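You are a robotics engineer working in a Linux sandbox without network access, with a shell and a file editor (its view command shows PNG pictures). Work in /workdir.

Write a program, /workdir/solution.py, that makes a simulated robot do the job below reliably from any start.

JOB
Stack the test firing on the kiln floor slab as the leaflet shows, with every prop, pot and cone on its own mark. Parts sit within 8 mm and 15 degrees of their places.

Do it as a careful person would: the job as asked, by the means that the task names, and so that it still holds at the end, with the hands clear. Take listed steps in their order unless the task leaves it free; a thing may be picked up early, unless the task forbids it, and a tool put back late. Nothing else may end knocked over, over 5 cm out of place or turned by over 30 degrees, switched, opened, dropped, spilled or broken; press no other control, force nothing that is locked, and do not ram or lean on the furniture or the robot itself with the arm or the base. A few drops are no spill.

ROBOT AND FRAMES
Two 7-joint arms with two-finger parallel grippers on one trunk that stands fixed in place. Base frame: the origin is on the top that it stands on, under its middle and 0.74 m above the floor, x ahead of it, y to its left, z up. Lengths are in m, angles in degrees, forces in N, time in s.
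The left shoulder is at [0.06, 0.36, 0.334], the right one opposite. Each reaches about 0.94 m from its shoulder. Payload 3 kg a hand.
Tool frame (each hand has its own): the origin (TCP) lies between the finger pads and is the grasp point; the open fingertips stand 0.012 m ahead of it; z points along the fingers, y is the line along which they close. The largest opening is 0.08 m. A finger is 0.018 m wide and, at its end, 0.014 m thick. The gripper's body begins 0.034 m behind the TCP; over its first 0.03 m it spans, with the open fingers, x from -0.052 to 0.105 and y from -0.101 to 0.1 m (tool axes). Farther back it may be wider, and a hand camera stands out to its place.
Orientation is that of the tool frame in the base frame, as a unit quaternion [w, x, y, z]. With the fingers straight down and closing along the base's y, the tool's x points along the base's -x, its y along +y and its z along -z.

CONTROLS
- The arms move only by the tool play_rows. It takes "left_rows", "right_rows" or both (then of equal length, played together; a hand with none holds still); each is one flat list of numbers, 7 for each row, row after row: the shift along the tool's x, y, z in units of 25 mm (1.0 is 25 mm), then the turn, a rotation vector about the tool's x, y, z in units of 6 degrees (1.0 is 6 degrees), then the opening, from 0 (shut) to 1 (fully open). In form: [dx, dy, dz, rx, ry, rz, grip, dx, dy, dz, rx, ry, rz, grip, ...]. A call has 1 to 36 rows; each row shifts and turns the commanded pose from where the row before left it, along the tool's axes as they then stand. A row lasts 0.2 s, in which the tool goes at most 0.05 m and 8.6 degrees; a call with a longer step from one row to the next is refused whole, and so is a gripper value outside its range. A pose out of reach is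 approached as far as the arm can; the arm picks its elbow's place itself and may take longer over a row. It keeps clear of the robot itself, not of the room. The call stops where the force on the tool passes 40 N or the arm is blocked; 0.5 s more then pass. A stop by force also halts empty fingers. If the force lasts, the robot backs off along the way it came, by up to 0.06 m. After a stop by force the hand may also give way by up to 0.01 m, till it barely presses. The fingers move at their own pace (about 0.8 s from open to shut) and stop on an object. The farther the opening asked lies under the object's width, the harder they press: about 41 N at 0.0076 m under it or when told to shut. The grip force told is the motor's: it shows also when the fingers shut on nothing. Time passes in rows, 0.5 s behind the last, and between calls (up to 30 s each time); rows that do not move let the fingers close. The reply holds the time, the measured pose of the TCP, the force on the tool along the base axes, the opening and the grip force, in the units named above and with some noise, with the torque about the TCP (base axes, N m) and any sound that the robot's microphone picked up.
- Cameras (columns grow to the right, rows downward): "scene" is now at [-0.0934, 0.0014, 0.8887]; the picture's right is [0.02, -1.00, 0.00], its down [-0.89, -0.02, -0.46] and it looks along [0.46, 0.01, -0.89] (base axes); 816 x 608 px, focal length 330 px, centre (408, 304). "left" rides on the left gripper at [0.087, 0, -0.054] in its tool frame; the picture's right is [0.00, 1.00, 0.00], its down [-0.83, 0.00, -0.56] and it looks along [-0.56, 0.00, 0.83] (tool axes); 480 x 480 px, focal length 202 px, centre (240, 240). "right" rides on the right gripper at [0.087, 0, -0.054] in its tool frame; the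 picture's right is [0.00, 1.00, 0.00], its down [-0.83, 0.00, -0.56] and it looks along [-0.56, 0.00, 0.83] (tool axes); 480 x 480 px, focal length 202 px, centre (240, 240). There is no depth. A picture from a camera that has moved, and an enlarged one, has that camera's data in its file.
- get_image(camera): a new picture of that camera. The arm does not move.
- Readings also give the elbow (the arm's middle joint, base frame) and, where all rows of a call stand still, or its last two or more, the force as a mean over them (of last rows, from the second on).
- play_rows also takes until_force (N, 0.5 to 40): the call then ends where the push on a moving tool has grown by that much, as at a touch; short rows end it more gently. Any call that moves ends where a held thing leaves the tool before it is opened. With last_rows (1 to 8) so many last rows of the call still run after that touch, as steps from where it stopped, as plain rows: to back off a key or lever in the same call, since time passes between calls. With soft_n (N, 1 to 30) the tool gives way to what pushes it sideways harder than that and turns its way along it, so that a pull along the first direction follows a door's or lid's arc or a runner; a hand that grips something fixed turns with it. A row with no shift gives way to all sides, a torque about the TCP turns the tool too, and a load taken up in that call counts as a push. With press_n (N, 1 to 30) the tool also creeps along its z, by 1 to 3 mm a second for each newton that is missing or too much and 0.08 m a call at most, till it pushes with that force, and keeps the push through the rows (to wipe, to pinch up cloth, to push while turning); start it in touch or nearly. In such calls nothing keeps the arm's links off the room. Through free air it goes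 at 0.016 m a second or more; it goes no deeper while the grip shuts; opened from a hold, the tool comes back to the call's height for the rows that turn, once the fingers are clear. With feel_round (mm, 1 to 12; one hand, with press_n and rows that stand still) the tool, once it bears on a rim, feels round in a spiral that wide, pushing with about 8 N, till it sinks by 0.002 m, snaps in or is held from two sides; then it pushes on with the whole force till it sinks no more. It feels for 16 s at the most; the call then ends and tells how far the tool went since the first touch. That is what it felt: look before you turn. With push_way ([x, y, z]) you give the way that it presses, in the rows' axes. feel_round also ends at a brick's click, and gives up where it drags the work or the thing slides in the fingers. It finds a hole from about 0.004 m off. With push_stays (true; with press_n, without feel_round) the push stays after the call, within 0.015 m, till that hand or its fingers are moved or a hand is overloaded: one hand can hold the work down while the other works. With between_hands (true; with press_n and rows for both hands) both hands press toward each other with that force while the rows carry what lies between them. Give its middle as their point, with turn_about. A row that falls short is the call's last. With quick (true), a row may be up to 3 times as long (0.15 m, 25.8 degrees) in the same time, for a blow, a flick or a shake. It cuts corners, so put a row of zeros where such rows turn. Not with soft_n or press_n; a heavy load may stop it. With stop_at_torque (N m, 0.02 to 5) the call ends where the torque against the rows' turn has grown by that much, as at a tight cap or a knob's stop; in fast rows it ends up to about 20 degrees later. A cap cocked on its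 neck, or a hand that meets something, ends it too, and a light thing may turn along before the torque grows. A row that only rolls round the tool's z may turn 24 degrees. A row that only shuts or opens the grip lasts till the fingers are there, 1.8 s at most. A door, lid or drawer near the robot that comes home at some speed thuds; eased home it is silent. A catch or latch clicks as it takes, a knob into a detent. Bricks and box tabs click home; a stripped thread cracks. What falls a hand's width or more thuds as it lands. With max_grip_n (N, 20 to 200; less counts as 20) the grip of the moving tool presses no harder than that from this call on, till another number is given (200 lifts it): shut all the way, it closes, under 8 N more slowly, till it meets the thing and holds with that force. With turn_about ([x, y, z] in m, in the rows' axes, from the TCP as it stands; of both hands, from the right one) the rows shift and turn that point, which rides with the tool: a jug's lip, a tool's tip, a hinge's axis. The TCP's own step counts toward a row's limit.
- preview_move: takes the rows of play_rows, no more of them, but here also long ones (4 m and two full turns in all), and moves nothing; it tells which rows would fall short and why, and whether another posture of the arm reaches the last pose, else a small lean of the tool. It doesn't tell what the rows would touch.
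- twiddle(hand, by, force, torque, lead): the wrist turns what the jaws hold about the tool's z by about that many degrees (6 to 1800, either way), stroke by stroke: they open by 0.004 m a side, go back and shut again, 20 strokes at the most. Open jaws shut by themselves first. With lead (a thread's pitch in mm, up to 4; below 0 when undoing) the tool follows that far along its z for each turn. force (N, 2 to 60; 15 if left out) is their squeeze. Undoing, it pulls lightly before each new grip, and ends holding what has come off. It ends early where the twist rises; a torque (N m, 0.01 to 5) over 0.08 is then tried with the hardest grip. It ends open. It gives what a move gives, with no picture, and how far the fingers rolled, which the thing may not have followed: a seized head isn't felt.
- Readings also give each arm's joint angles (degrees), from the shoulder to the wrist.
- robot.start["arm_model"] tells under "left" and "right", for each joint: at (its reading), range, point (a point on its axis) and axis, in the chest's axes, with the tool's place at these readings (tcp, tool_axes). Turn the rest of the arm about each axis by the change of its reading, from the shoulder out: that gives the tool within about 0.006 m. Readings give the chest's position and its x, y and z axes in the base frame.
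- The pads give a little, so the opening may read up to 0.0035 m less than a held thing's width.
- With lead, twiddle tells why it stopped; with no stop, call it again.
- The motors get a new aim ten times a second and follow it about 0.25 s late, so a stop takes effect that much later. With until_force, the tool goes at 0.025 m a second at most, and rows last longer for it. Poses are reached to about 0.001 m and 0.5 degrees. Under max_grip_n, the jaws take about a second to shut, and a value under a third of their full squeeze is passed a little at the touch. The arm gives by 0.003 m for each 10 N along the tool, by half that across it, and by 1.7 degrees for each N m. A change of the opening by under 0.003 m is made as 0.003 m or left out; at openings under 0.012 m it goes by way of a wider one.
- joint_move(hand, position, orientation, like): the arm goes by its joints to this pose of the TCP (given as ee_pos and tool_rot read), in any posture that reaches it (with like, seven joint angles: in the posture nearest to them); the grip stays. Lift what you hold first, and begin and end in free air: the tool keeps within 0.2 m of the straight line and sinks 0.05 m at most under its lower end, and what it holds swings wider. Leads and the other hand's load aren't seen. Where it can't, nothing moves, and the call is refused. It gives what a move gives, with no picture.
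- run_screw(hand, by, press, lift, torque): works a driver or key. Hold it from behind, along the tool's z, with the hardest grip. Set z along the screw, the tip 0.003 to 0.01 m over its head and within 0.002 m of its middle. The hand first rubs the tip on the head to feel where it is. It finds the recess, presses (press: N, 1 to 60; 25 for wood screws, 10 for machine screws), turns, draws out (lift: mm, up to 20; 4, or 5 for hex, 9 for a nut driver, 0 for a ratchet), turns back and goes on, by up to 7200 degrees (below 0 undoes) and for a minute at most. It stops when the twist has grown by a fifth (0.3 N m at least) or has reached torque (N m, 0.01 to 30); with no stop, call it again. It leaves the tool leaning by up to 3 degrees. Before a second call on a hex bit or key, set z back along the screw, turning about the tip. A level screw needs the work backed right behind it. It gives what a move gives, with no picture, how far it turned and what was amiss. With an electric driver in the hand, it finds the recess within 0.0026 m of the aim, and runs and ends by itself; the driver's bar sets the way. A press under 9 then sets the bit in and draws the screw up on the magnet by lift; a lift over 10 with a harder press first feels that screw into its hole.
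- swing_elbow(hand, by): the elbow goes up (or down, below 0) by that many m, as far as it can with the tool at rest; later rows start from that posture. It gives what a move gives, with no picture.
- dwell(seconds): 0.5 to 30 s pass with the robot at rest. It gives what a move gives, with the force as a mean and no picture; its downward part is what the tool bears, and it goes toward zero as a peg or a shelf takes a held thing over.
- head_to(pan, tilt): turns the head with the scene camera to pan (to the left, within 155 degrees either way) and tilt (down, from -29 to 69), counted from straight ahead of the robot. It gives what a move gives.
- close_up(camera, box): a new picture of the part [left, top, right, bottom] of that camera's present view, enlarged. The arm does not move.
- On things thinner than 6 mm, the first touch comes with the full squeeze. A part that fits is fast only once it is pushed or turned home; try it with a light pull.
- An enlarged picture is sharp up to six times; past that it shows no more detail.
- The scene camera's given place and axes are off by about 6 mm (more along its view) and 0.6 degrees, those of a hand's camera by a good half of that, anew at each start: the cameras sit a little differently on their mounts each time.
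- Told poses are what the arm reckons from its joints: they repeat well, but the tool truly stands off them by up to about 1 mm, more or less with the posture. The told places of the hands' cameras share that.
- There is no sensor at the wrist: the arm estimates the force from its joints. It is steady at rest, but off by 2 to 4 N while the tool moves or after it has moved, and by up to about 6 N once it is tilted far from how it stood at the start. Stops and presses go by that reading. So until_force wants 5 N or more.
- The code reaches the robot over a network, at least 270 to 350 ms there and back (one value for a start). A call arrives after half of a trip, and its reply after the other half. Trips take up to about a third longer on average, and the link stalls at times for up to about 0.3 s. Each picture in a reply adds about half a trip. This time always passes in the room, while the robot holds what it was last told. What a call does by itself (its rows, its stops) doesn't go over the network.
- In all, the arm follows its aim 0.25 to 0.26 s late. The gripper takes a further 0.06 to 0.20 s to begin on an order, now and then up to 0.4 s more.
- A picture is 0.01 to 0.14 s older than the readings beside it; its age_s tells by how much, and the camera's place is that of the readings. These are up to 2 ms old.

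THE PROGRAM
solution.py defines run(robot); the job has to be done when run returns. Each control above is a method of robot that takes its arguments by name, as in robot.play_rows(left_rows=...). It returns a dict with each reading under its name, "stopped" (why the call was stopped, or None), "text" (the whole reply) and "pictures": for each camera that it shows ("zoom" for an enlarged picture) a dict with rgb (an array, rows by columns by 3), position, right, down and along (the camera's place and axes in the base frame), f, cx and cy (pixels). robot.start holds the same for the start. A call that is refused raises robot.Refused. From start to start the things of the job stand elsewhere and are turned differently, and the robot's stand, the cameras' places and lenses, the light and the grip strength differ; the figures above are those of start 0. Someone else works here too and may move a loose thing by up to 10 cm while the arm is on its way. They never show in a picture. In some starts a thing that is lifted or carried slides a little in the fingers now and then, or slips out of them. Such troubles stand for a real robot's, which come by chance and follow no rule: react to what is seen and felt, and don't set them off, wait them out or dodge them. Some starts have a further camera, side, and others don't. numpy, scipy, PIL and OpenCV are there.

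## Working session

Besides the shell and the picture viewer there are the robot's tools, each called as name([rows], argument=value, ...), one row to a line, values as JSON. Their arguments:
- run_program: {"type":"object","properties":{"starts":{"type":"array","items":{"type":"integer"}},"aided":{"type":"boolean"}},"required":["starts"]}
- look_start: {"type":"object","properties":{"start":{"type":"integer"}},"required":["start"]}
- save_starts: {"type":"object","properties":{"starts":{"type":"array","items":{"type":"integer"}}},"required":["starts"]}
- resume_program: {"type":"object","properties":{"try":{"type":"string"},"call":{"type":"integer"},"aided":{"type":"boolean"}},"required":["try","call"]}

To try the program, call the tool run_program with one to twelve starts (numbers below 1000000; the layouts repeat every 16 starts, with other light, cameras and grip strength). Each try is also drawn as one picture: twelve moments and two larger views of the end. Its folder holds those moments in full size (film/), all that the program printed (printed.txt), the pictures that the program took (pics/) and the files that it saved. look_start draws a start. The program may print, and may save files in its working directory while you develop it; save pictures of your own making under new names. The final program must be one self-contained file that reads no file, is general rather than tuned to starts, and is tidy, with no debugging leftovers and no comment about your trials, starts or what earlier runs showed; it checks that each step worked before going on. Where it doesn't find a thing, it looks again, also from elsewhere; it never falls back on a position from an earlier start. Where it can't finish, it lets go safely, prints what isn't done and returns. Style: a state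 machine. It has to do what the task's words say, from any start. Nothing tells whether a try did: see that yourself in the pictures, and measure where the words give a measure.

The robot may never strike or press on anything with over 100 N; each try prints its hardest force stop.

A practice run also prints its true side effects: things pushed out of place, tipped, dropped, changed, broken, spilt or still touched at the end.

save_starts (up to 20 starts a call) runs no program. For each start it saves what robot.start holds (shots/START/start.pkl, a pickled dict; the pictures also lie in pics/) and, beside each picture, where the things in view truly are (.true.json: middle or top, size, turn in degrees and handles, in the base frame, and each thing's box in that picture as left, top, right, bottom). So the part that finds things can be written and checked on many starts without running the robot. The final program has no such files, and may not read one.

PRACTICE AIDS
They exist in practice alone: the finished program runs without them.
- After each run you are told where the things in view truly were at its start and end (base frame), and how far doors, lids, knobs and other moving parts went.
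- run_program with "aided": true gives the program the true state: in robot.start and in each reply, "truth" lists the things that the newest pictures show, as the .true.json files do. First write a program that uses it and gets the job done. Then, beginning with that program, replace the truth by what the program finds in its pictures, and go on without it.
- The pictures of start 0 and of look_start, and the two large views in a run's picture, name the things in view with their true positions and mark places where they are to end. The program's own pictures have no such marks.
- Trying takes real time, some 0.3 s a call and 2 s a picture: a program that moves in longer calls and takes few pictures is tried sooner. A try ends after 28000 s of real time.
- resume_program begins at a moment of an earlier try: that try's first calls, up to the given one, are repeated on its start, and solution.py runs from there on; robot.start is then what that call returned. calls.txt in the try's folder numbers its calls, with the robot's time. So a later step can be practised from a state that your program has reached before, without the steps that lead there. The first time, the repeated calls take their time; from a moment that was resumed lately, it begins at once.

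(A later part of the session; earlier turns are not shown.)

```bash
cd /workdir && cat src/3_table.py
```

```text
# ---------------------------------------------------------------- the table's contents

LEAFLET_LEAN = 61
BATTEN_TOP = 0.029
PARTS = ["shelf", "holder", "blue", "green", "red", "yellow", "teal", "pink", "white", "prop", "prop", "prop"]
NAMES = {"slab": "slab", "shelf": "shelf", "holder": "cone holder", "prop": "prop", "blue": "blue beaker", "green": "green vase",
         "red": "red pot", "yellow": "yellow jar", **{colour: colour + " cone" for colour, _ in CONE_HOLES}}
WORKSPACE = Solid(grid((0.0, 0.85), (-0.7, 0.7), (0, 1)))

Obstacle = namedtuple("Obstacle", "solid skin margin")
Mark = namedtuple("Mark", "kind support x y rise")

# The leaflet's steps, in order.
MARKS = [*(Mark(kind, "slab", x * MM, y * MM, 0) for kind, x, y, _ in SLAB_RINGS),
         Mark("shelf", "slab", 0, 0, SHAPES["prop"].height),
         Mark("holder", "shelf", HOLDER_MARK * MM, 0, 0),
         *(Mark(kind, "holder", 0, y * MM, 1.5 * MM - HOLE_DEPTH) for kind, y in CONE_HOLES),
         *(Mark(kind, "shelf", x * MM, y * MM, 0) for kind, x, y, _ in SHELF_RINGS)]


def worth(sighting):
    return sighting.edges * min(sighting.colour / 0.8, 1) * min(sighting.seen / 0.35, 1)


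def best_of(sightings):
    return max(sightings, key=worth, default=Sighting(None, 0.0, 0.0, 0.0))


def near(frame, reach):
    """The area within reach of a pose."""
    return Solid(padded(frame[None, :3, 3], reach))


def overlap(a, b, margin):
    return a.solid.covers(b.skin, margin).any() or b.solid.covers(a.skin, margin).any()


def rest_rotations(kind):
    """The ways that a part can rest, each at all headings; the proper one comes first."""
    shape = SHAPES[kind]
    if kind in ("slab", "shelf"):
        return [turn(Z, np.arange(0, 360, 8))]
    headings = turn(Z, np.arange(0, 180 if kind == "prop" else 360, 20 if shape.round else 10))
    if kind == "holder":
        return [headings @ tipped for tipped in (np.eye(3), *turn(Y, [90, -90, 180]), *turn(X, [90, -90]))]
    ways = [np.eye(3)[None], headings @ turn(Y, 90 - shape.lean)]
    return ways + ([turn(Y, [180])] if shape.foot > -shape.height / 2 else [])


class Thing:
    """Something on the table. Its pose is None while its place is unknown."""

    def __init__(self, kind, frame=None):
        self.kind, self.shape = kind, SHAPES[kind]
        self.put(frame)

    def put(self, frame):
        self.pose = frame
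        if frame is not None:
            self.solid, self.skin = Solid(apply(frame, self.shape.hull)), apply(frame, self.shape.skin)

    def tilt(self, frame):
        tilt = angle(frame[:3, 2], Z)
        return min(tilt, 180 - tilt) if self.kind == "prop" else tilt

    def sits_at(self, goal, tolerance=6.5 * MM):
        off = (self.pose - goal)[:3, 3]
        askew = 0 if self.shape.round else angle(self.pose[:3, 0], goal[:3, 0])
        return length(off[:2]) < tolerance and abs(off[2]) < 4 * MM and askew < tolerance / MM and self.tilt(self.pose) < 10


class Table:
    """What is known about the things on the table, and how it is read from pictures."""

    def __init__(self):
        self.slab = Thing("slab")
        self.parts = [Thing(kind) for kind in PARTS]
        self.shelf, self.holder = self.parts[:2]
        self.boards = []
        self.leaflet = self.cloth = self.battens = self.shelf_home = None
        self.vacant = []

    def things(self, *but):
        return [thing for thing in (self.slab, *self.boards, *self.parts) if thing.pose is not None and thing not in but]

    def loose(self, *but):
        return [thing for thing in self.parts if thing.pose is not None and thing not in but]

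    def missing(self):
        return [thing for thing in (self.slab, *self.parts) if thing.pose is None]

    def obstacles(self, *but):
        fixed = [self.leaflet, self.cloth, None if self.shelf in but else self.battens]
        return [Obstacle(thing.solid, thing.skin, 1.5 * MM) for thing in self.things(*but)] + [one for one in fixed if one]

    def blockers(self, *but):
        return [obstacle.solid for obstacle in self.obstacles(*but)]

    def support(self, mark):
        return getattr(self, mark.support)

    def goal(self, mark):
        support = self.support(mark)
        height = (support.shape.height + SHAPES[mark.kind].height) / 2 + mark.rise
        return levelled(support.pose @ pose([mark.x, mark.y, height]))

    def holder_of(self, mark):
        """The part that sits on a mark, if any."""
        if self.support(mark).pose is None:
            return None
        return next((part for part in self.loose() if part.kind == mark.kind and part.sits_at(self.goal(mark))), None)

    def open_marks(self):
        return [mark for mark in MARKS if not self.holder_of(mark)]

    def seated(self):
        return list(filter(None, map(self.holder_of, MARKS)))

    def spares(self, mark):
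        """The parts that could go on a mark, the nearest first."""
        parts = [part for part in self.loose(*self.seated()) if part.kind == mark.kind]
        return sorted(parts, key=lambda part: distance(part.pose, self.goal(mark)))

    def topmost(self, thing):
        """The thing itself, or the highest of what lies on it."""
        above = [other for other in self.loose(thing)
                 if other.solid.low[2] > thing.solid.low[2] + 2 * MM and overlap(thing, other, -5 * MM)]
        return self.topmost(above[-1]) if above else thing

    def strays(self):
        """The parts that are on or against the slab, but not on their marks."""
        return [part for part in self.loose(*self.seated()) if overlap(self.slab, part, 1 * MM)]

    def riders(self, support):
        """A support and all that is stacked on it."""
        return [thing for thing in self.things(*self.boards)
                if thing.pose[2, 3] >= support.pose[2, 3] and support.solid.covers(thing.pose[None, :3, 3])[0]]

    def level(self, points, *but):
        """The height of the highest flat support under each point."""
        flats = [(thing.solid, thing.pose[2, 3] + thing.shape.height / 2 - HOLE_DEPTH * (thing is self.holder))
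                 for thing in self.things(*but) if not thing.shape.round and thing.tilt(thing.pose) < 3]
        levels = np.zeros(len(points))
        for solid, top in flats + ([(self.battens.solid, BATTEN_TOP)] if self.battens and self.shelf in but else []):
            levels = np.maximum(levels, top * (solid.covers(points) & (points[:, 2] > top - 0.012)))
        return levels

    def places(self, area, gap, *but):
        points = grid(spaced(area.low[0], area.high[0], gap), spaced(area.low[1], area.high[1], gap), [1.0])
        points = points[area.covers(points, 1 * MM)]
        return np.c_[points[:, :2], self.level(points, *but)]

    def settle(self, thing, start, view, reach):
        """Fits a thing near a pose, resting on its support unless the picture says otherwise."""
        shape, blockers = thing.shape, self.blockers(thing)
        free = best_of(fit(shape, start, [view], TIPPING, blockers, share * reach) for share in (1, 0.5))
        for frame in [levelled(free.pose)] * int(thing.tilt(free.pose) < 12) + [free.pose]:
            points = apply(frame, shape.skin)
            gap = (points[:, 2] - self.level(points - 3 * MM * unit((points - frame[:3, 3]) * [1, 1, 0]), thing)).min()
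            ray = frame[:3, 3] - view.eye
            rested = shifted(frame, -ray * gap / min(ray[2], -0.02) * (abs(gap) < 0.012))
            resting = fit(shape, rested, [view], SLIDING, blockers, 2 * MM)
            if worth(resting) > worth(free) - 0.08:
                return resting
        return free

    def examine(self, thing, start, views, reach=5 * MM):
        """Fits a thing in each of the two views that show it best; both must bear it out."""
        skin, blockers = apply(start, thing.shape.skin), self.blockers(thing)
        shares = {view: view.shows(skin, blockers).mean() for view in views}
        showing = sorted((view for view in views if shares[view] > 0.25),
                         key=lambda view: length(view.eye - start[:3, 3]) / view.focal / shares[view])
        sightings = [self.settle(thing, start, view, reach) for view in showing[:2]]
        if not any(one.seen for one in sightings):
            return Sighting(start, 0.0, 0.0, 0.0)
        edges, colour = np.average([one[1:3] for one in sightings], 0, [one.seen ** 2 for one in sightings])
        return best_of(sightings)._replace(edges=edges, colour=colour)

    def vacancies(self, thing, frame):
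        """How often a thing of this kind was looked for at a place in vain."""
        return sum(kind == thing.kind and distance(frame, place) < 0.02 for kind, place in self.vacant)

    def possible(self, thing, frame):
        """Whether a pose is neither inside something else nor a place twice seen to be vacant."""
        solids = [other.solid for other in self.things(thing)] + ([self.leaflet.solid] if self.leaflet else [])
        return all(solid.gap(frame[:3, 3]) > 1 * MM for solid in solids) and self.vacancies(thing, frame) < 2

    def seek(self, thing, views, area):
        """Searches an area for a thing, standing or fallen, and notes where it is."""
        step = 8 * MM if thing.shape.radius > 0.06 else 3 * MM
        places, blockers = self.places(area, step, thing), self.blockers(thing)
        if thing is self.shelf:
            on_props = near(self.slab.pose, 0.04).covers(places)
            places = np.vstack([places, places[on_props] + Z * SHAPES["prop"].height])
        best, best_rank = None, 0.0
        for way, rotations in enumerate(rest_rotations(thing.kind)):
            for lead in scan(thing.shape, rotations, places, views, step, blockers):
                sighting = self.examine(thing, lead, views, 1.7 * step)
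                merit = worth(sighting) - 0.12 * (way > 0)
                rank = merit - 0.2 * camouflage(thing.shape, sighting.pose, views)
                if merit > 0.5 and rank > best_rank and self.possible(thing, sighting.pose):
                    best, best_rank = sighting.pose, rank
            if best_rank > (0.7 if thing.kind == "white" else 0.55):
                break
        note("seek", thing.kind, best_rank, best, error(thing, best))  #D
        thing.put(best)
        return best is not None

    def track(self, thing, views):
        """Measures a thing again in close views, and searches them if it has moved; forgets it if it is gone."""
        last = thing.pose
        sighting = self.examine(thing, last, views)
        if worth(sighting) < 0.7:
            starts = [shifted(last, 5 * MM * way) for way in (X, -X, Y, -Y, Z, -Z)]
            sighting = best_of([sighting] + [self.examine(thing, start, views) for start in starts])
        note("track", thing.kind, sighting, (sighting.pose - last)[:3, 3] / MM, error(thing, sighting.pose))  #D
        if worth(sighting) > 0.55:
            # A fallen thing's outline may fit in more ways than one, so all of them are compared.
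            if thing.tilt(sighting.pose) < 45 or not self.seek(thing, views, near(sighting.pose, 0.012)):
                thing.put(sighting.pose)
        elif not self.seek(thing, views, near(last, 0.13)):
            self.vacant.append((thing.kind, last))
        return thing.pose is not None

    def follow(self, thing, view):
        """Measures a held thing, taking it to have slid straight down unless the picture says otherwise."""
        shape, blockers = thing.shape, self.blockers(thing)
        axes = turn(Z, heading(view.tool[:3, 1]) - 90)
        sunk = fit(shape, thing.pose, [view], SINKING, blockers, 3 * MM, axes)
        if sunk.edges < 0.8 or shape.radius < 0.01:
            sunk = best_of([sunk] + [fit(shape, shifted(thing.pose, -by * MM * Z), [view], SINKING, blockers, 3 * MM, axes)
                                     for by in (-4, 4, 8, 12, 16, 20, 24)])
        starts = [sunk.pose] + [pose(sunk.pose[:3, 3] + axes @ [x, 0, z] * MM, turn(axes[:, 1], tip) @ sunk.pose[:3, :3])
                                for x, z, tip in grid((-4, 4), (-5, 0, 5), (-35, -15, 0, 15, 35)) if sunk.edges < 0.75]
        free = best_of(fit(shape, start, [view], FREE, blockers) for start in starts)
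        best = free if worth(free) > worth(sunk) + 0.08 else sunk
        note("follow", thing.kind, best, "FREE" * (best is free), worth(free) - worth(sunk), (best.pose - thing.pose)[:3, 3] @ axes / MM, error(thing, best.pose))  #D
        if worth(best) > 0.4:
            thing.put(best.pose)
        return worth(best) > 0.4

    def review(self, things, views, within=1.0):
        """Follows small moves of the things that are in full view from within this distance; gives those in doubt."""
        doubtful = []
        for thing in things:
            close = [view for view in views if distance(view.frame, thing.pose) < within]
            sighting = self.examine(thing, thing.pose, close)
            if sighting.seen < 0.7:
                continue
            moved = distance(sighting.pose, thing.pose) > 0.012 * min(distance(view.frame, thing.pose) for view in close)
            if moved or worth(sighting) < 0.6: note("review", thing.kind, sighting, distance(sighting.pose, thing.pose) / MM, "was", error(thing, thing.pose))  #D
            if moved and worth(sighting) > 0.75:
                thing.put(sighting.pose)
            elif worth(sighting) < (0.55 if moved else 0.42) and not self.vacancies(thing, thing.pose):
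                doubtful.append(thing)
        return doubtful

    def realign(self, support, view):
        """Corrects a support and what is on it by a new measure; tells whether it may still be in its place."""
        sighting = fit(support.shape, support.pose, [view], SLIDING, self.blockers(support))
        note("realign", support.kind, sighting, (sighting.pose - support.pose)[:3, 3] / MM, error(support, sighting.pose))  #D
        if worth(sighting) > 0.5:
            change = sighting.pose @ inverse(support.pose)
            for thing in self.riders(support):
                thing.put(change @ thing.pose)
        return (worth(sighting) > 0.35 or sighting.seen < 0.4) and support in (self.slab, *self.seated())

    def find_flat(self, kind, rotations, area, height, views, count=6):
        """Sightings of a large shape that rests at a known height."""
        places = self.places(area, 8 * MM) * [1, 1, 0] + Z * height
        return [fit(SHAPES[kind], lead, views, SLIDING, self.blockers(), 0.012)
                for lead in scan(SHAPES[kind], rotations, places, views, 8 * MM, count=count)]

    def find_leaflet(self, views):
        """The leaflet leans back on its stand and faces the slab."""
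        shape = SHAPES["leaflet"]
        rotations = turn(Z, heading(self.slab.pose[:3, 0]) + np.arange(-40, 41, 4)) @ turn(Y, LEAFLET_LEAN)
        known, self.leaflet = self.leaflet, None
        best = best_of(self.find_flat("leaflet", rotations, near(self.slab.pose @ pose(-0.22 * X), 0.15), 0, views))
        note("leaflet", best)  #D
        if worth(best) > 0.3:
            panel = apply(best.pose, shape.hull)
            stand = panel * [1, 1, 0] - 0.06 * unit(best.pose[:3, 2] * [1, 1, 0])
            known = Obstacle(Solid(np.vstack([panel, stand])), apply(best.pose, shape.skin), 8 * MM)
        self.leaflet = known
        return known is not None

    def find_cloth(self, views):
        """The heap of yellow cloth: what looks like cloth from every side, sloping down to its rim."""
        xs, ys = (spaced(WORKSPACE.low[k], WORKSPACE.high[k], 8 * MM) for k in (0, 1))
        points = grid(xs, ys, np.arange(0.01, 0.115, 0.01))
        yes, no = np.zeros((2, len(points)), bool)
        for view in views:
            index = view.index(points)
            tinted = cv2.morphologyEx(view.mask("cloth").astype(np.uint8), cv2.MORPH_CLOSE, np.ones((9, 9))).ravel()[index] > 0
            yes |= view.clear[index] & tinted
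            no |= view.clear[index] & ~tinted & ~self.leaflet.solid.hides(points, view.eye)
        columns = np.cumprod((yes & ~no).reshape(len(xs), len(ys), -1), axis=2).astype(np.uint8)
        wide = cv2.morphologyEx(columns[..., 0], cv2.MORPH_OPEN, cv2.getStructuringElement(cv2.MORPH_ELLIPSE, (9, 9)))
        count, labels = cv2.connectedComponents(wide)
        if count > 1:
            largest = labels == 1 + np.bincount(labels.ravel())[1:].argmax()
            inward = cv2.distanceTransform(largest.astype(np.uint8), cv2.DIST_L2, 5) * 8 * MM
            heap = points[(columns * largest[..., None] * (1.5 * inward[..., None] + 0.01)).ravel() > points[:, 2]]
            solid = Solid(np.vstack([heap, heap * [1, 1, 0]]))
            self.cloth = Obstacle(solid, solid.corners, -8 * MM)

    def find_battens(self, views):
        """The shelf is kept on two battens, which it hides."""
        best = best_of(self.examine(self.shelf, one.pose, views)
                       for one in self.find_flat("shelf", rest_rotations("shelf")[0], WORKSPACE, BATTEN_TOP, views, 3))
        note("battens", best)  #D
        if worth(best) > 0.5:
            self.shelf_home = pose([*best.pose[:2, 3], BATTEN_TOP + self.shelf.shape.height / 2], levelled(best.pose)[:3, :3])
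            self.shelf.put(self.shelf_home)
            rim = circle(np.r_[best.pose[:2, 3], BATTEN_TOP], 0.075)[::3, :3]
            self.battens = Obstacle(Solid(np.vstack([rim, rim * [1, 1, 0]])), rim, 1.5 * MM)

    def find_board(self, views, area):
        """A board is told from the table's planks by being lighter than what lies around it."""
        rim = np.vstack([rows[:, :3] for a, b, rows in SHAPES["board"].rims if (a + b)[2] > 0])
        blockers = self.blockers()

        def merit(sighting):
            inside, outside = (apply(sighting.pose, rim * [scale, scale, 1]) for scale in (0.9, 1.12))
            steps = []
            for view in views:
                brightness = view.features[..., 0].ravel()
                shown = view.shows(inside, blockers) & view.shows(outside, blockers)
                steps += list(brightness[view.index(inside[shown])] - brightness[view.index(outside[shown])])
            apart = all(distance(sighting.pose, board.pose) > 0.19 for board in self.boards)
            return apart * (0.3 + sighting.edges) * np.sum(np.array(steps) > 0.03) / (len(steps) + 10)

        best = max(self.find_flat("board", turn(Z, np.arange(-90, 90, 4)), area, 0, views, 12), key=merit, default=None)
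        note("board", best and merit(best), best)  #D
        if best and merit(best) > 0.5:
            self.boards.append(Thing("board", best.pose))

    def take_stock(self, views, everywhere):
        """Brings the places of all things up to date from views of the whole table."""
        for thing in self.review(self.things(*self.boards, *self.seated()), views):
            thing.put(None)
        if self.slab.pose is None and not self.seek(self.slab, views, WORKSPACE):
            return
        if self.battens is None:
            self.find_battens(views)
        if self.battens and not self.boards:
            self.find_board(views, near(self.shelf_home, 0.09))
        if len(self.boards) < 2:
            self.find_board(views, WORKSPACE)
        busy = Solid(padded(np.vstack([solid.corners for solid in self.blockers()]), 0.11))
        for thing in self.missing():
            self.seek(thing, views, WORKSPACE if everywhere else busy)
```

```bash
cd /workdir && cat src/4_arms.py src/5_planner.py
```

```text
# ---------------------------------------------------------------- arms

DOWN = np.diag([-1.0, 1.0, -1.0])
UPPER_ARM, FOREARM, WRIST = np.array([[0.0825, 0, 0.316], [-0.0825, 0, 0.384], [-0.088, 0, 0.207]])
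# The joints are kept in these ranges, clear of their stops and of the stretched elbow and wrist.
JOINT_LOW, JOINT_HIGH = np.array([[-110, -80, -90, 45, -150, 14, -200], [110, 88, 90, 167, 150, 168, 110]], float)
HAND_FOCAL, HAND_PIXELS = 202, 480
PARKING = (0.535, 0.5, 0.42)

Hand = namedtuple("Hand", "body fingers skin")


class Setback(Exception):
    """A step did not work out; the job recovers from it and tries again."""


@lru_cache(maxsize=None)
def hand_model(opening_mm):
    """The gripper in its tool frame, each part drawn out backward over the way it comes in."""
    def part(points):
        return Solid(np.vstack([points, points - [0, 0, 65]]) * MM)

    def across(section, half):
        return part(np.array([[x, y, z] for x, z in section for y in (-half, half)], float))

    body = [across([(-21, -34), (21, -34), (-32, -100), (32, -100)], 102),
            across([(99, -53), (115, -73), (76, -68), (25, -90)], 17),
            across([(-55, -49), (-20, -49)], 17),
            across([(-48, -100), (48, -100)], 48)]
    fingers = [Solid(np.array([[x, side * (opening_mm / 2 + y), z] for y, z in section for x in (-9, 9)]) * MM)
               for side in (-1, 1) for section in ([(0, 12), (14.5, 12), (14.5, -34), (0, -34)],
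                                                   [(14.5, -6), (26.5, -25), (26.5, -34), (10, -34)])]
    skin = np.vstack([solid.ribs(0.01) for solid in fingers] + [solid.ribs(0.025) for solid in body])
    return Hand(body, fingers, skin)


class Link:
    """The robot and its latest readings."""

    def __init__(self, robot):
        self.robot, self.readings = robot, dict(robot.start)

    def call(self, control, **arguments):
        try:
            reply = getattr(self.robot, control)(**arguments)
        except self.robot.Refused as refusal:
            raise Setback(f"{control} was refused ({refusal})") from refusal
        self.readings.update(reply)
        return reply


class Arm:
    """One arm with its gripper and camera."""

    def __init__(self, link, name):
        self.link, self.name = link, name
        self.side = 1 if name == "left" else -1
        self.signs = np.where(np.arange(7) % 2, 1, -self.side)
        self.shoulder = np.add(link.readings["chest position"], link.readings["arm_model"][name]["point"][0])
        self.camera = Camera()
        self.offsets = []
        self.grip = 1.0

    @property
    def tool(self):
        w, *vector = self.link.readings[self.name + "_tool_rot"]
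        return pose(self.link.readings[self.name + "_ee_pos"], Rotation.from_quat([*vector, w]).as_matrix())

    @property
    def joints(self):
        return np.array(self.link.readings[self.name + "_joint angles"])

    @property
    def width(self):
        return self.link.readings[self.name + "_width"]

    def is_at(self, target):
        return length(apply(self.tool - target, 0.1 * np.eye(3))).max() < 4 * MM

    def forward(self, joints):
        """The elbow's and the wrist's place and the tool's pose at these joint angles."""
        turns = [turn(Y if k % 2 else Z, joints[..., k] * self.signs[k]) for k in range(7)]
        upper = turns[0] @ turns[1] @ turns[2]
        hand = upper @ turns[3] @ turns[4] @ turns[5]
        elbow = self.shoulder + upper @ UPPER_ARM
        wrist = elbow + upper @ turns[3] @ FOREARM
        return elbow, wrist, pose(wrist + hand @ WRIST, hand @ turns[6])

    def posture(self, tools):
        """The joint angles for these tool poses, with the elbow straight up."""
        along, closing = tools[..., :3, 2], tools[..., :3, 1]
        flange = tools[..., :3, 3] - WRIST[2] * along - self.shoulder
        upper, fore = length(UPPER_ARM), length(FOREARM)
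        forearm = unit(flange * [1, 1, 0]) - 0.3 * Z
        for _ in range(8):
            wrist = flange + WRIST[0] * unit(forearm - dot(forearm, along)[..., None] * along)
            span = np.clip(length(wrist), fore - upper + MM, fore + upper - MM)
            lean = angle(wrist, Z) - angle(UPPER_ARM, Z) - np.degrees(np.arccos((upper ** 2 + span ** 2 - fore ** 2) / (2 * upper * span)))
            bend = angle(UPPER_ARM, FOREARM) + np.degrees(np.arccos((span ** 2 - upper ** 2 - fore ** 2) / (2 * upper * fore)))
            axes = turn(Z, heading(wrist)) @ turn(Y, lean + bend)
            forearm = axes[..., 2]
        hinge = unit(np.cross(forearm, along))
        twist = np.degrees(np.arctan2(-dot(hinge, axes[..., 0]), dot(hinge, axes[..., 1])))
        roll = np.degrees(np.arctan2(-dot(closing, np.cross(hinge, along)), dot(closing, hinge)))
        joints = np.stack([heading(wrist), lean, 0 * lean, bend, twist, angle(forearm, along), roll], -1) * self.signs
        return wrap(joints, (JOINT_LOW + JOINT_HIGH) / 2)

    def strain(self, joints, tools):
        """A cost that grows near the ends of the joints' ranges; infinite where the pose isn't reached."""
        spare = np.minimum(joints - JOINT_LOW, JOINT_HIGH - joints)
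        reached = (spare > 0).all(-1) & (distance(self.forward(joints)[2], tools) < 2 * MM)
        return np.where(reached, 0.3 * (np.clip(1 - spare / 15, 0, 1) ** 2).sum(-1), np.inf)

    @cached_property
    def column(self):
        solid = Solid(np.vstack([circle(self.shoulder * [1, 1, share], 0.085)[::6, :3] for share in (0, 1.2)]))
        return Obstacle(solid, solid.corners, 0.02)

    def station(self, place):
        """The pose at a place, mirrored for the right arm, in which the camera overlooks the table."""
        return pose(np.multiply(place, (1, self.side, 1)), DOWN @ turn(Y, 20))

    @cached_property
    def parked(self):
        """This arm, when parked, as obstacles for the other."""
        elbow, wrist, tool = self.forward(self.posture(self.station(PARKING)))
        solids = [Solid(padded(np.array(ends), 0.08)) for ends in ((self.shoulder, elbow), (elbow, wrist))]
        solids.append(Solid(np.vstack([apply(tool, hand_model(80).skin), padded(wrist[None], 0.08)])))
        return [Obstacle(solid, solid.corners, 0.03) for solid in solids] + [self.column]

    def rooms(self, joints, tools, opening, obstacles, load=np.empty((0, 3))):
        """For each posture, the room left to the table and to each obstacle beyond its margin."""
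        hand = hand_model(round(opening / MM))
        points = apply(tools, np.vstack([hand.skin, load]))
        low, high = points.min(1), points.max(1)
        elbow, wrist, _ = self.forward(joints)
        flange = tools[:, :3, 3] - WRIST[2] * tools[:, :3, 2]
        links = np.concatenate([np.linspace(elbow, wrist, 9, axis=1), np.linspace(wrist, flange, 3, axis=1)], 1)
        rooms = [low[:, 2] - 1.5 * MM]
        for solid, skin, margin in obstacles:
            room = solid.gap(links).min(1) - 0.08
            close = ((low < solid.high + margin + 0.02) & (high > solid.low - margin - 0.02)).all(1)
            if close.any():
                local = apply(inverse(tools[close]), skin)
                room[close] = np.min([room[close], solid.least_gap(points[close], margin + 0.02)]
                                     + [part.least_gap(local, margin + 0.02) for part in hand.body + hand.fingers], 0)
            rooms.append(room - margin)
        return np.transpose(rooms)

    def play(self, steps, **options):
        rows = [float(value) for step in steps for value in (*step, self.grip)]
        return self.link.call("play_rows", **{self.name + "_rows": rows}, **options)["stopped"]

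    def open(self, opening):
        self.grip = min(opening / 0.08, 1.0)
        self.play(np.zeros((2, 6)))

    def shut(self, force):
        self.grip = 0.0
        self.play(np.zeros((2, 6)), max_grip_n=force)

    def glide(self, target, step=0.015, **options):
        """Moves the tool straight to a pose, by so much in each row; tells whether it got there."""
        change = inverse(self.tool) @ target
        spin = Rotation.from_matrix(change[:3, :3]).as_rotvec(degrees=True)
        count = int(np.clip(np.ceil(max(length(change[:3, 3]) / step, length(spin) / 4)), 1, 34))
        shifts = turn(unit(spin), -length(spin) * np.arange(count) / count) @ change[:3, 3]
        steps = [[*shift / count / 0.025, *spin / count / 6] for shift in shifts]
        stopped = self.play(steps + [[0] * 6], **options)
        if stopped or distance(self.tool, target) > 1.2 * MM: note("glide", stopped, (self.tool - target)[:3, 3] / MM)  #D
        return not stopped and distance(self.tool, target) < 4 * MM

    def move(self, target, step=0.015, **options):
        if not self.glide(target, step, **options):
            raise Setback(f"the {self.name} hand was stopped on its way")

    def swing_to(self, joints):
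        """Moves by the joints, which keeps the elbow where it was planned."""
        target = self.forward(joints)[2]
        *vector, w = Rotation.from_matrix(target[:3, :3]).as_quat().tolist()
        stopped = self.link.call("joint_move", hand=self.name, position=target[:3, 3].tolist(),
                                 orientation=[w, *vector], like=joints.tolist())["stopped"]
        if stopped or np.abs(self.joints - joints).max() > 3: note("swing", stopped, joints, self.joints)  #D
        if stopped or distance(self.tool, target) > 0.01:
            raise Setback(f"the {self.name} arm was stopped on its way")

    def enlarge(self, left, top, size):
        box = [int(left), int(top), int(left + size), int(top + size)]
        picture = self.link.call("close_up", camera=self.name, box=box)["pictures"]["zoom"]
        self.offsets.append((told_pose(picture) @ inverse(CAMERA_ON_TOOL) - self.tool)[:3, 3])
        self.camera.offset = np.median(self.offsets, 0)
        return picture

    def look(self, points):
        """An enlarged view that takes in these points."""
        local = apply(inverse(self.tool @ CAMERA_ON_TOOL @ self.camera.mount), points)
        pixels = np.clip(local[:, :2] / np.maximum(local[:, 2:], 0.01) * HAND_FOCAL + HAND_PIXELS / 2, 0, HAND_PIXELS)
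        size = int(np.clip(np.ptp(pixels, axis=0).max(), HAND_PIXELS / 6, HAND_PIXELS))
        left, top = np.clip((pixels.min(0) + pixels.max(0) - size) / 2, 0, HAND_PIXELS - size).astype(int)
        return View(self.enlarge(left, top, size), self.camera, self.width)

    def overview(self):
        """A wide view in fine detail, put together from four enlargements."""
        self.open(0.08)
        tiles = [self.enlarge(left, top, 160) for top in (0, 156) for left in (82, 238)]
        return View(stitch(tiles), self.camera, self.width)


# ---------------------------------------------------------------- planning

PAD_CENTRE = 3.3 * MM
STAND_OFF = pose(-0.065 * Z)
LIFT = 0.045
HEADINGS = np.arange(0, 360, 15)
PITCHES = (0, -15, 15, -30, 30, -38, 38, -45, 45, -52, 52)
# Heights above the foot, in mm, at which the pads take a round part; the best comes first.
GRIP_HEIGHTS = {"blue": (25, 30, 15), "green": (18.7, 24), "yellow": (21, 26, 14), "red": (32, 35, 17),
                "prop": (43, 17, 50, 10), **{colour: (22.5, 25) for colour, _ in CONE_HOLES}}
# How far the hand may lean when it sets a part on its mark.
MARK_PITCH = {"holder": 15, **{colour: 0 for colour, _ in CONE_HOLES}}

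Grip = namedtuple("Grip", "point closing width opening cost")
Transfer = namedtuple("Transfer", "arm thing grip grasp goal mark pitch cost")
Route = namedtuple("Route", "start joints")


def cheapest(ways):
    return min(filter(None, ways), key=lambda way: way.cost, default=None)


def grips(thing):
    """Where the fingers can take a thing as it lies, in the thing's own frame."""
    shape, up = thing.shape, thing.pose[2, :3]
    spokes = turn(Z, HEADINGS) @ X
    if thing.kind == "shelf":
        # One finger goes into the hole and the other to the rim.
        return [Grip(0.0465 * out + Z * z * MM, sign * out, 0.059, 0.069, cost)
                for out in spokes for sign in (-1, 1) for z, cost in ((-3.3, 0), (6.5, 3))]
    if thing.kind == "holder":
        flat = [Grip(np.array([0, y, z]) * MM, sign * X, 0.028, 0.038, abs(y) / 30 + 2 * (z != 3.7))
                for y in (0, -15, 15, -32, 32) for z in (3.7, 6.5, -6.5) for sign in (-1, 1)]
        edgewise = [Grip(Y * y * MM + 5 * MM * up, sign * Z, 0.016, 0.026, 1) for y in (-38, 38) for sign in (-1, 1)]
        return [grip for grip in flat + edgewise if abs(grip.closing @ up) < 0.6]
    lying = abs(up[2]) < 0.7
    closings = [sign * unit(np.cross(Z, up)) for sign in (-1, 1)] if lying else spokes
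    found = []
    for (rank, height), above, play in product(enumerate(GRIP_HEIGHTS[thing.kind]), (0, 4, 8) if lying else (0,), (10, 5)):
        z = height * MM - shape.height / 2
        width = 2 * shape.radius_at(z + np.arange(-8, 9) * MM).max()
        found += [Grip(Z * z + above * MM * unit(up * [1, 1, 0]), closing, width, 2 * shape.radius + play * MM,
                       1.2 * rank + (above / 6) ** 2 + 2 * (play < 10)) for closing in closings]
    return found


def quarter_turns(thing, rotation):
    """How many quarter turns about the fingers' axis it takes to set a thing upright."""
    up = rotation[2]
    if up[2] > 0.7 or (thing.kind == "prop" and up[2] < -0.7):
        return 0
    return 1 if (up[2] > -0.7 if thing.shape.round else abs(up[1]) > 0.7) else 2


def at_rest(thing, rotation):
    """The nearest rotation in which a thing can be put down."""
    up = rotation[2]
    if thing.shape.round and abs(up[2]) < 0.7:
        wanted = unit(up * [1, 1, 0]) + Z * np.tan(np.radians(thing.shape.lean))
    else:
        axis = 2 if thing.shape.round else np.abs(up).argmax()
        wanted = np.eye(3)[axis] * np.sign(up[axis])
    return swing(rotation @ wanted, Z) @ rotation


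class Planner:
    """Chooses grasps, places to put things down, and paths."""

    def __init__(self, table, arms):
        self.table, self.arms = table, arms

    def costs(self, arm, thing, tools, opening):
        """What speaks against each tool pose for taking or leaving a thing; infinite if it can't be used."""
        joints = arm.posture(tools)
        costs = arm.strain(joints, tools)
        for nearby in (tools @ STAND_OFF, shifted(tools, 2 * LIFT * Z)):
            other = arm.posture(nearby)
            costs += arm.strain(other, nearby) + np.where(np.abs(other - joints).max(1) > 45, np.inf, 0)
        usable = np.isfinite(costs) & (tools[:, 2, 2] < -0.3)
        if usable.any():
            obstacles, eyes = self.surroundings(arm, thing), (tools[usable] @ CAMERA_ON_TOOL)[:, :3, 3]
            rooms = arm.rooms(joints[usable], tools[usable], opening, obstacles)
            costs[usable] += (np.where(rooms > 0, 1.5 * np.clip(1 - rooms / 0.012, 0, 1) ** 2, np.inf).sum(1)
                              + sum(one.solid.hides(tools[usable, :3, 3], eyes) for one in obstacles))
        return np.where(usable, costs, np.inf)

    def picks(self, thing):
        """The usable ways to take a thing, cheapest first."""
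        found = {}
        options = grips(thing)
        for arm, opening in product(self.arms, {grip.opening for grip in options}):
            choices = list(product([grip for grip in options if grip.opening == opening], PITCHES))
            closing = np.array([grip.closing for grip, _ in choices]) @ thing.pose[:3, :3].T
            up = (thing.pose[:3, :3] @ at_rest(thing, thing.pose[:3, :3]).T)[:, 2] if not quarter_turns(thing, thing.pose) else Z
            sideways = unit(np.cross(closing, -up))
            rotations = np.stack([sideways, closing, np.cross(sideways, closing)], -1) @ turn(Y, [pitch for _, pitch in choices])
            tools = pose(apply(thing.pose, np.array([grip.point for grip, _ in choices])), rotations) @ pose(-PAD_CENTRE * Z)
            skin = apply(inverse(tools), thing.skin)
            clear = np.min([part.least_gap(skin, 0.01) for part in hand_model(0).body], 0) > 2 * MM
            costs = np.full(len(tools), np.inf)
            costs[clear] = self.costs(arm, thing, tools[clear], opening)
            costs += np.abs(arm.posture(tools) - arm.joints).sum(1) / 1000
            for (grip, pitch), tool, cost in zip(choices, tools, costs):
                cost += grip.cost + (pitch / 30) ** 2
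                spun = thing.shape.round and abs(thing.pose[2, 2]) >= 0.7
                key = (arm, pitch, opening, *grip.point, *(() if spun else grip.closing))
                if cost < (found[key].cost if key in found else np.inf):
                    found[key] = Transfer(arm, thing, grip, inverse(thing.pose) @ tool, None, None, pitch, cost)
        return sorted(found.values(), key=lambda pick: pick.cost)

    def releases(self, pick, goals):
        """The usable ways to leave a thing that was taken in this way at one of the goals, cheapest first."""
        costs = pick.cost + self.costs(pick.arm, pick.thing, goals @ pick.grasp, pick.grip.opening)
        return [pick._replace(cost=costs[k], goal=goals[k]) for k in np.argsort(costs) if np.isfinite(costs[k])]

    def onto_mark(self, pick, mark):
        """The best way to bring a thing that was taken in this way onto a mark, or None."""
        thing, goal = pick.thing, self.table.goal(mark)
        rotations = turn(Z, HEADINGS) @ at_rest(thing, thing.pose[:3, :3]) if thing.shape.round else goal[None, :3, :3]
        placed = Thing(thing.kind, goal)
        if any(overlap(placed, other, 1 * MM) for other in self.table.loose(thing, *self.table.seated())):
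            return None
        return cheapest(self.releases(pick._replace(mark=mark), pose(goal[:3, 3], rotations)))

    def spots(self, thing, avoid=None):
        """Flat, free places between the things on the table, the roomiest first."""
        table, reach = self.table, max(thing.shape.radius, thing.shape.height / 2)
        solids = [solid for solid in table.blockers(thing) if solid.high[2] > 0.012]
        top = Solid(np.vstack([one.skin for one in (table.slab, *table.boards)] + [table.leaflet.solid.corners]))
        places = table.places(top, 0.02, thing)
        ring = circle(Z, reach + 0.015)[:, :3]
        flat = np.ptp(table.level((places[:, None] + ring).reshape(-1, 3), thing).reshape(len(places), -1), axis=1) < 2 * MM
        room = np.min([solid.gap(places + 5 * MM * Z) for solid in solids], 0)
        handy = np.min([np.abs(length((places - arm.shoulder)[:, :2]) - 0.5) for arm in self.arms], 0)
        usable = flat & (places[:, 2] < 0.012) & (room > reach + 0.02)
        if avoid is not None:
            usable &= length((places - avoid)[:, :2]) > 0.13
        chosen = []
        for place in places[usable][np.argsort((0.2 * handy - room)[usable])]:
            if len(chosen) < 8 and all(length(place - other) > 0.045 for other in chosen):
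                chosen.append(place)
        return np.reshape(chosen, (-1, 3))

    def onto_spots(self, pick, rotation, spots):
        """The usable ways to put a thing down on a free spot, resting as in this rotation."""
        thing = pick.thing
        if thing is self.table.shelf:
            spots = self.table.shelf_home[None, :3, 3] - Z * thing.shape.height / 2
        rotation = at_rest(thing, rotation)
        goals = pose(spots[:, None] + Z * thing.shape.rest_height(rotation), turn(Z, HEADINGS[::2]) @ rotation)
        return self.releases(pick._replace(mark=None), goals.reshape(-1, 4, 4)) if len(spots) else []

    def stagings(self, thing, picks, turns, avoid=None):
        """Unlike ways to a free spot that bring a thing so many quarter turns (0 or 1) nearer to upright."""
        rotation, spots = thing.pose[:3, :3], self.spots(thing, avoid)
        turned = ((pick, rotation @ turn(pick.grip.closing, by)) for pick in picks for by in {90 * turns, -90 * turns})
        ways = (self.onto_spots(pick, after, spots) for pick, after in turned
                if quarter_turns(thing, after) == quarter_turns(thing, rotation) - turns)
        chosen, axis = [], 2 if thing.shape.round else 0
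        for way in sorted((way for some in islice(filter(None, ways), 8) for way in some), key=lambda way: way.cost):
            if all(distance(way.goal, other.goal) > 0.1 or angle(way.goal[:3, axis], other.goal[:3, axis]) > 50 for other in chosen):
                chosen.append(way)
        return chosen

    def plan(self, thing, mark, detours=1):
        """The next transfer on a thing's way to a mark: onto it, or to a spot where it can be taken better."""
        picks, start = self.picks(thing), thing.pose
        fallen = quarter_turns(thing, start) > 0
        best = None
        for pick in [] if fallen else picks:
            if abs(pick.pitch) <= MARK_PITCH.get(thing.kind, 30) and (best is None or pick.cost < best.cost):
                best = cheapest([best, self.onto_mark(pick, mark)])

        def with_onward(way, detours_left):
            thing.put(way.goal)
            onward = self.plan(thing, mark, detours_left)
            thing.put(start)
            return onward and way._replace(cost=way.cost + onward.cost)

        for turns in [1] * fallen + [0] * detours:
            if best is None:
                ways = (with_onward(way, detours - (turns == 0)) for way in self.stagings(thing, picks, turns)[:8])
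                best = cheapest(islice(filter(None, ways), 3))
        return best

    def aside(self, thing, avoid):
        """A transfer that takes a thing, or what lies on it, well away from a pose; or None."""
        thing = self.table.topmost(thing)
        return cheapest(self.stagings(thing, self.picks(thing), 0, avoid[:3, 3]))

    def next_transfer(self, mark):
        """What to move next so that a mark is filled: its part, or something that is in the way."""
        table, spares = self.table, self.table.spares(mark)
        strays = [thing for thing in table.strays() if thing is not spares[0]]
        neighbours = sorted(table.loose(spares[0], *table.seated()), key=lambda other: distance(other.pose, spares[0].pose))
        ways = chain((self.aside(thing, table.slab.pose) for thing in strays),
                     (self.plan(thing, mark) if table.topmost(thing) is thing else self.aside(thing, thing.pose) for thing in spares),
                     (self.aside(other, spares[0].pose) for other in neighbours if distance(other.pose, spares[0].pose) < 0.12))
        return next(filter(None, ways), None)

    def delivery(self, held, origin):
        """The way to leave a thing as it now sits in the hand: at its goal, else on a free spot or where it was."""
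        way = self.onto_mark(held, held.mark) if held.mark else cheapest(self.releases(held, held.goal[None]))
        if way:
            return way._replace(goal=way.goal if held.mark else held.goal)
        ways = self.onto_spots(held, held.goal[:3, :3], self.spots(held.thing))
        return cheapest(ways or self.releases(held._replace(mark=None), origin[None]))

    def vantage(self, arm, frame, yaw, pitch, away):
        """A free tool pose, near this yaw from a frame's own, from which the camera sees its origin clear of the fingers."""
        yaws = heading(frame[:3, 0]) + yaw + np.array(sorted(range(-60, 61, 10), key=abs))
        choices = grid((away, away + 0.07), (pitch, pitch / 3), yaws)
        sight = choices[:, :1] * (turn(Y, -12) @ Z) + CAMERA_ON_TOOL[:3, 3]
        tools = pose(frame[:3, 3], turn(Z, choices[:, 2]) @ DOWN @ turn(Y, choices[:, 1])) @ pose(-sight)
        joints = arm.posture(tools)
        free = (arm.strain(joints, tools) < 0.2) & (arm.rooms(joints, tools, 0.08, self.surroundings(arm)).min(1) > 0.015)
        if not free.any():
            raise Setback(f"the {arm.name} hand has no room to look at the slab")
        return tools[free.argmax()]

    def other(self, arm):
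        return self.arms[arm is self.arms[0]]

    def surroundings(self, arm, *but):
        return self.table.obstacles(*but) + self.other(arm).parked + [arm.column]

    def route(self, arm, target, held=None):
        """The lowest clear way to a pose: straight up, across by the joints, and straight down."""
        obstacles = self.surroundings(arm, held)
        load = apply(inverse(arm.tool), np.vstack([held.skin, held.skin - 0.012 * Z])) if held else np.empty((0, 3))
        best, most = None, 0.0
        for floor in (0.0, 0.12, 0.15, 0.18, 0.21, 0.25, 0.3, 0.36, 0.42):
            start, end = (shifted(frame, Z * max(floor - frame[2, 3], 0)) for frame in (arm.tool, target))
            first, last = arm.joints + wrap(arm.posture(start) - arm.posture(arm.tool)), arm.posture(end)
            if not np.isfinite(arm.strain(last, end)):
                continue
            joints = np.linspace(first, last, 2 + int(np.abs(last - first).max() / 5 + distance(start, end) / 0.012))
            room = arm.rooms(joints, arm.forward(joints)[2], arm.width, obstacles, load).min()
            if room > most + 2 * MM * (best is not None):
                legs = 1 + int(np.abs(last - first)[:6].max() / 70)
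                best, most = Route(start, np.linspace(first, last, legs + 1)[1:]), room
            if most > 0.016:
                break
        note("route", arm.name, best and best.start[2, 3], most / MM)  #D
        if best is None:
            raise Setback(f"no clear way was found for the {arm.name} arm")
        return best
```

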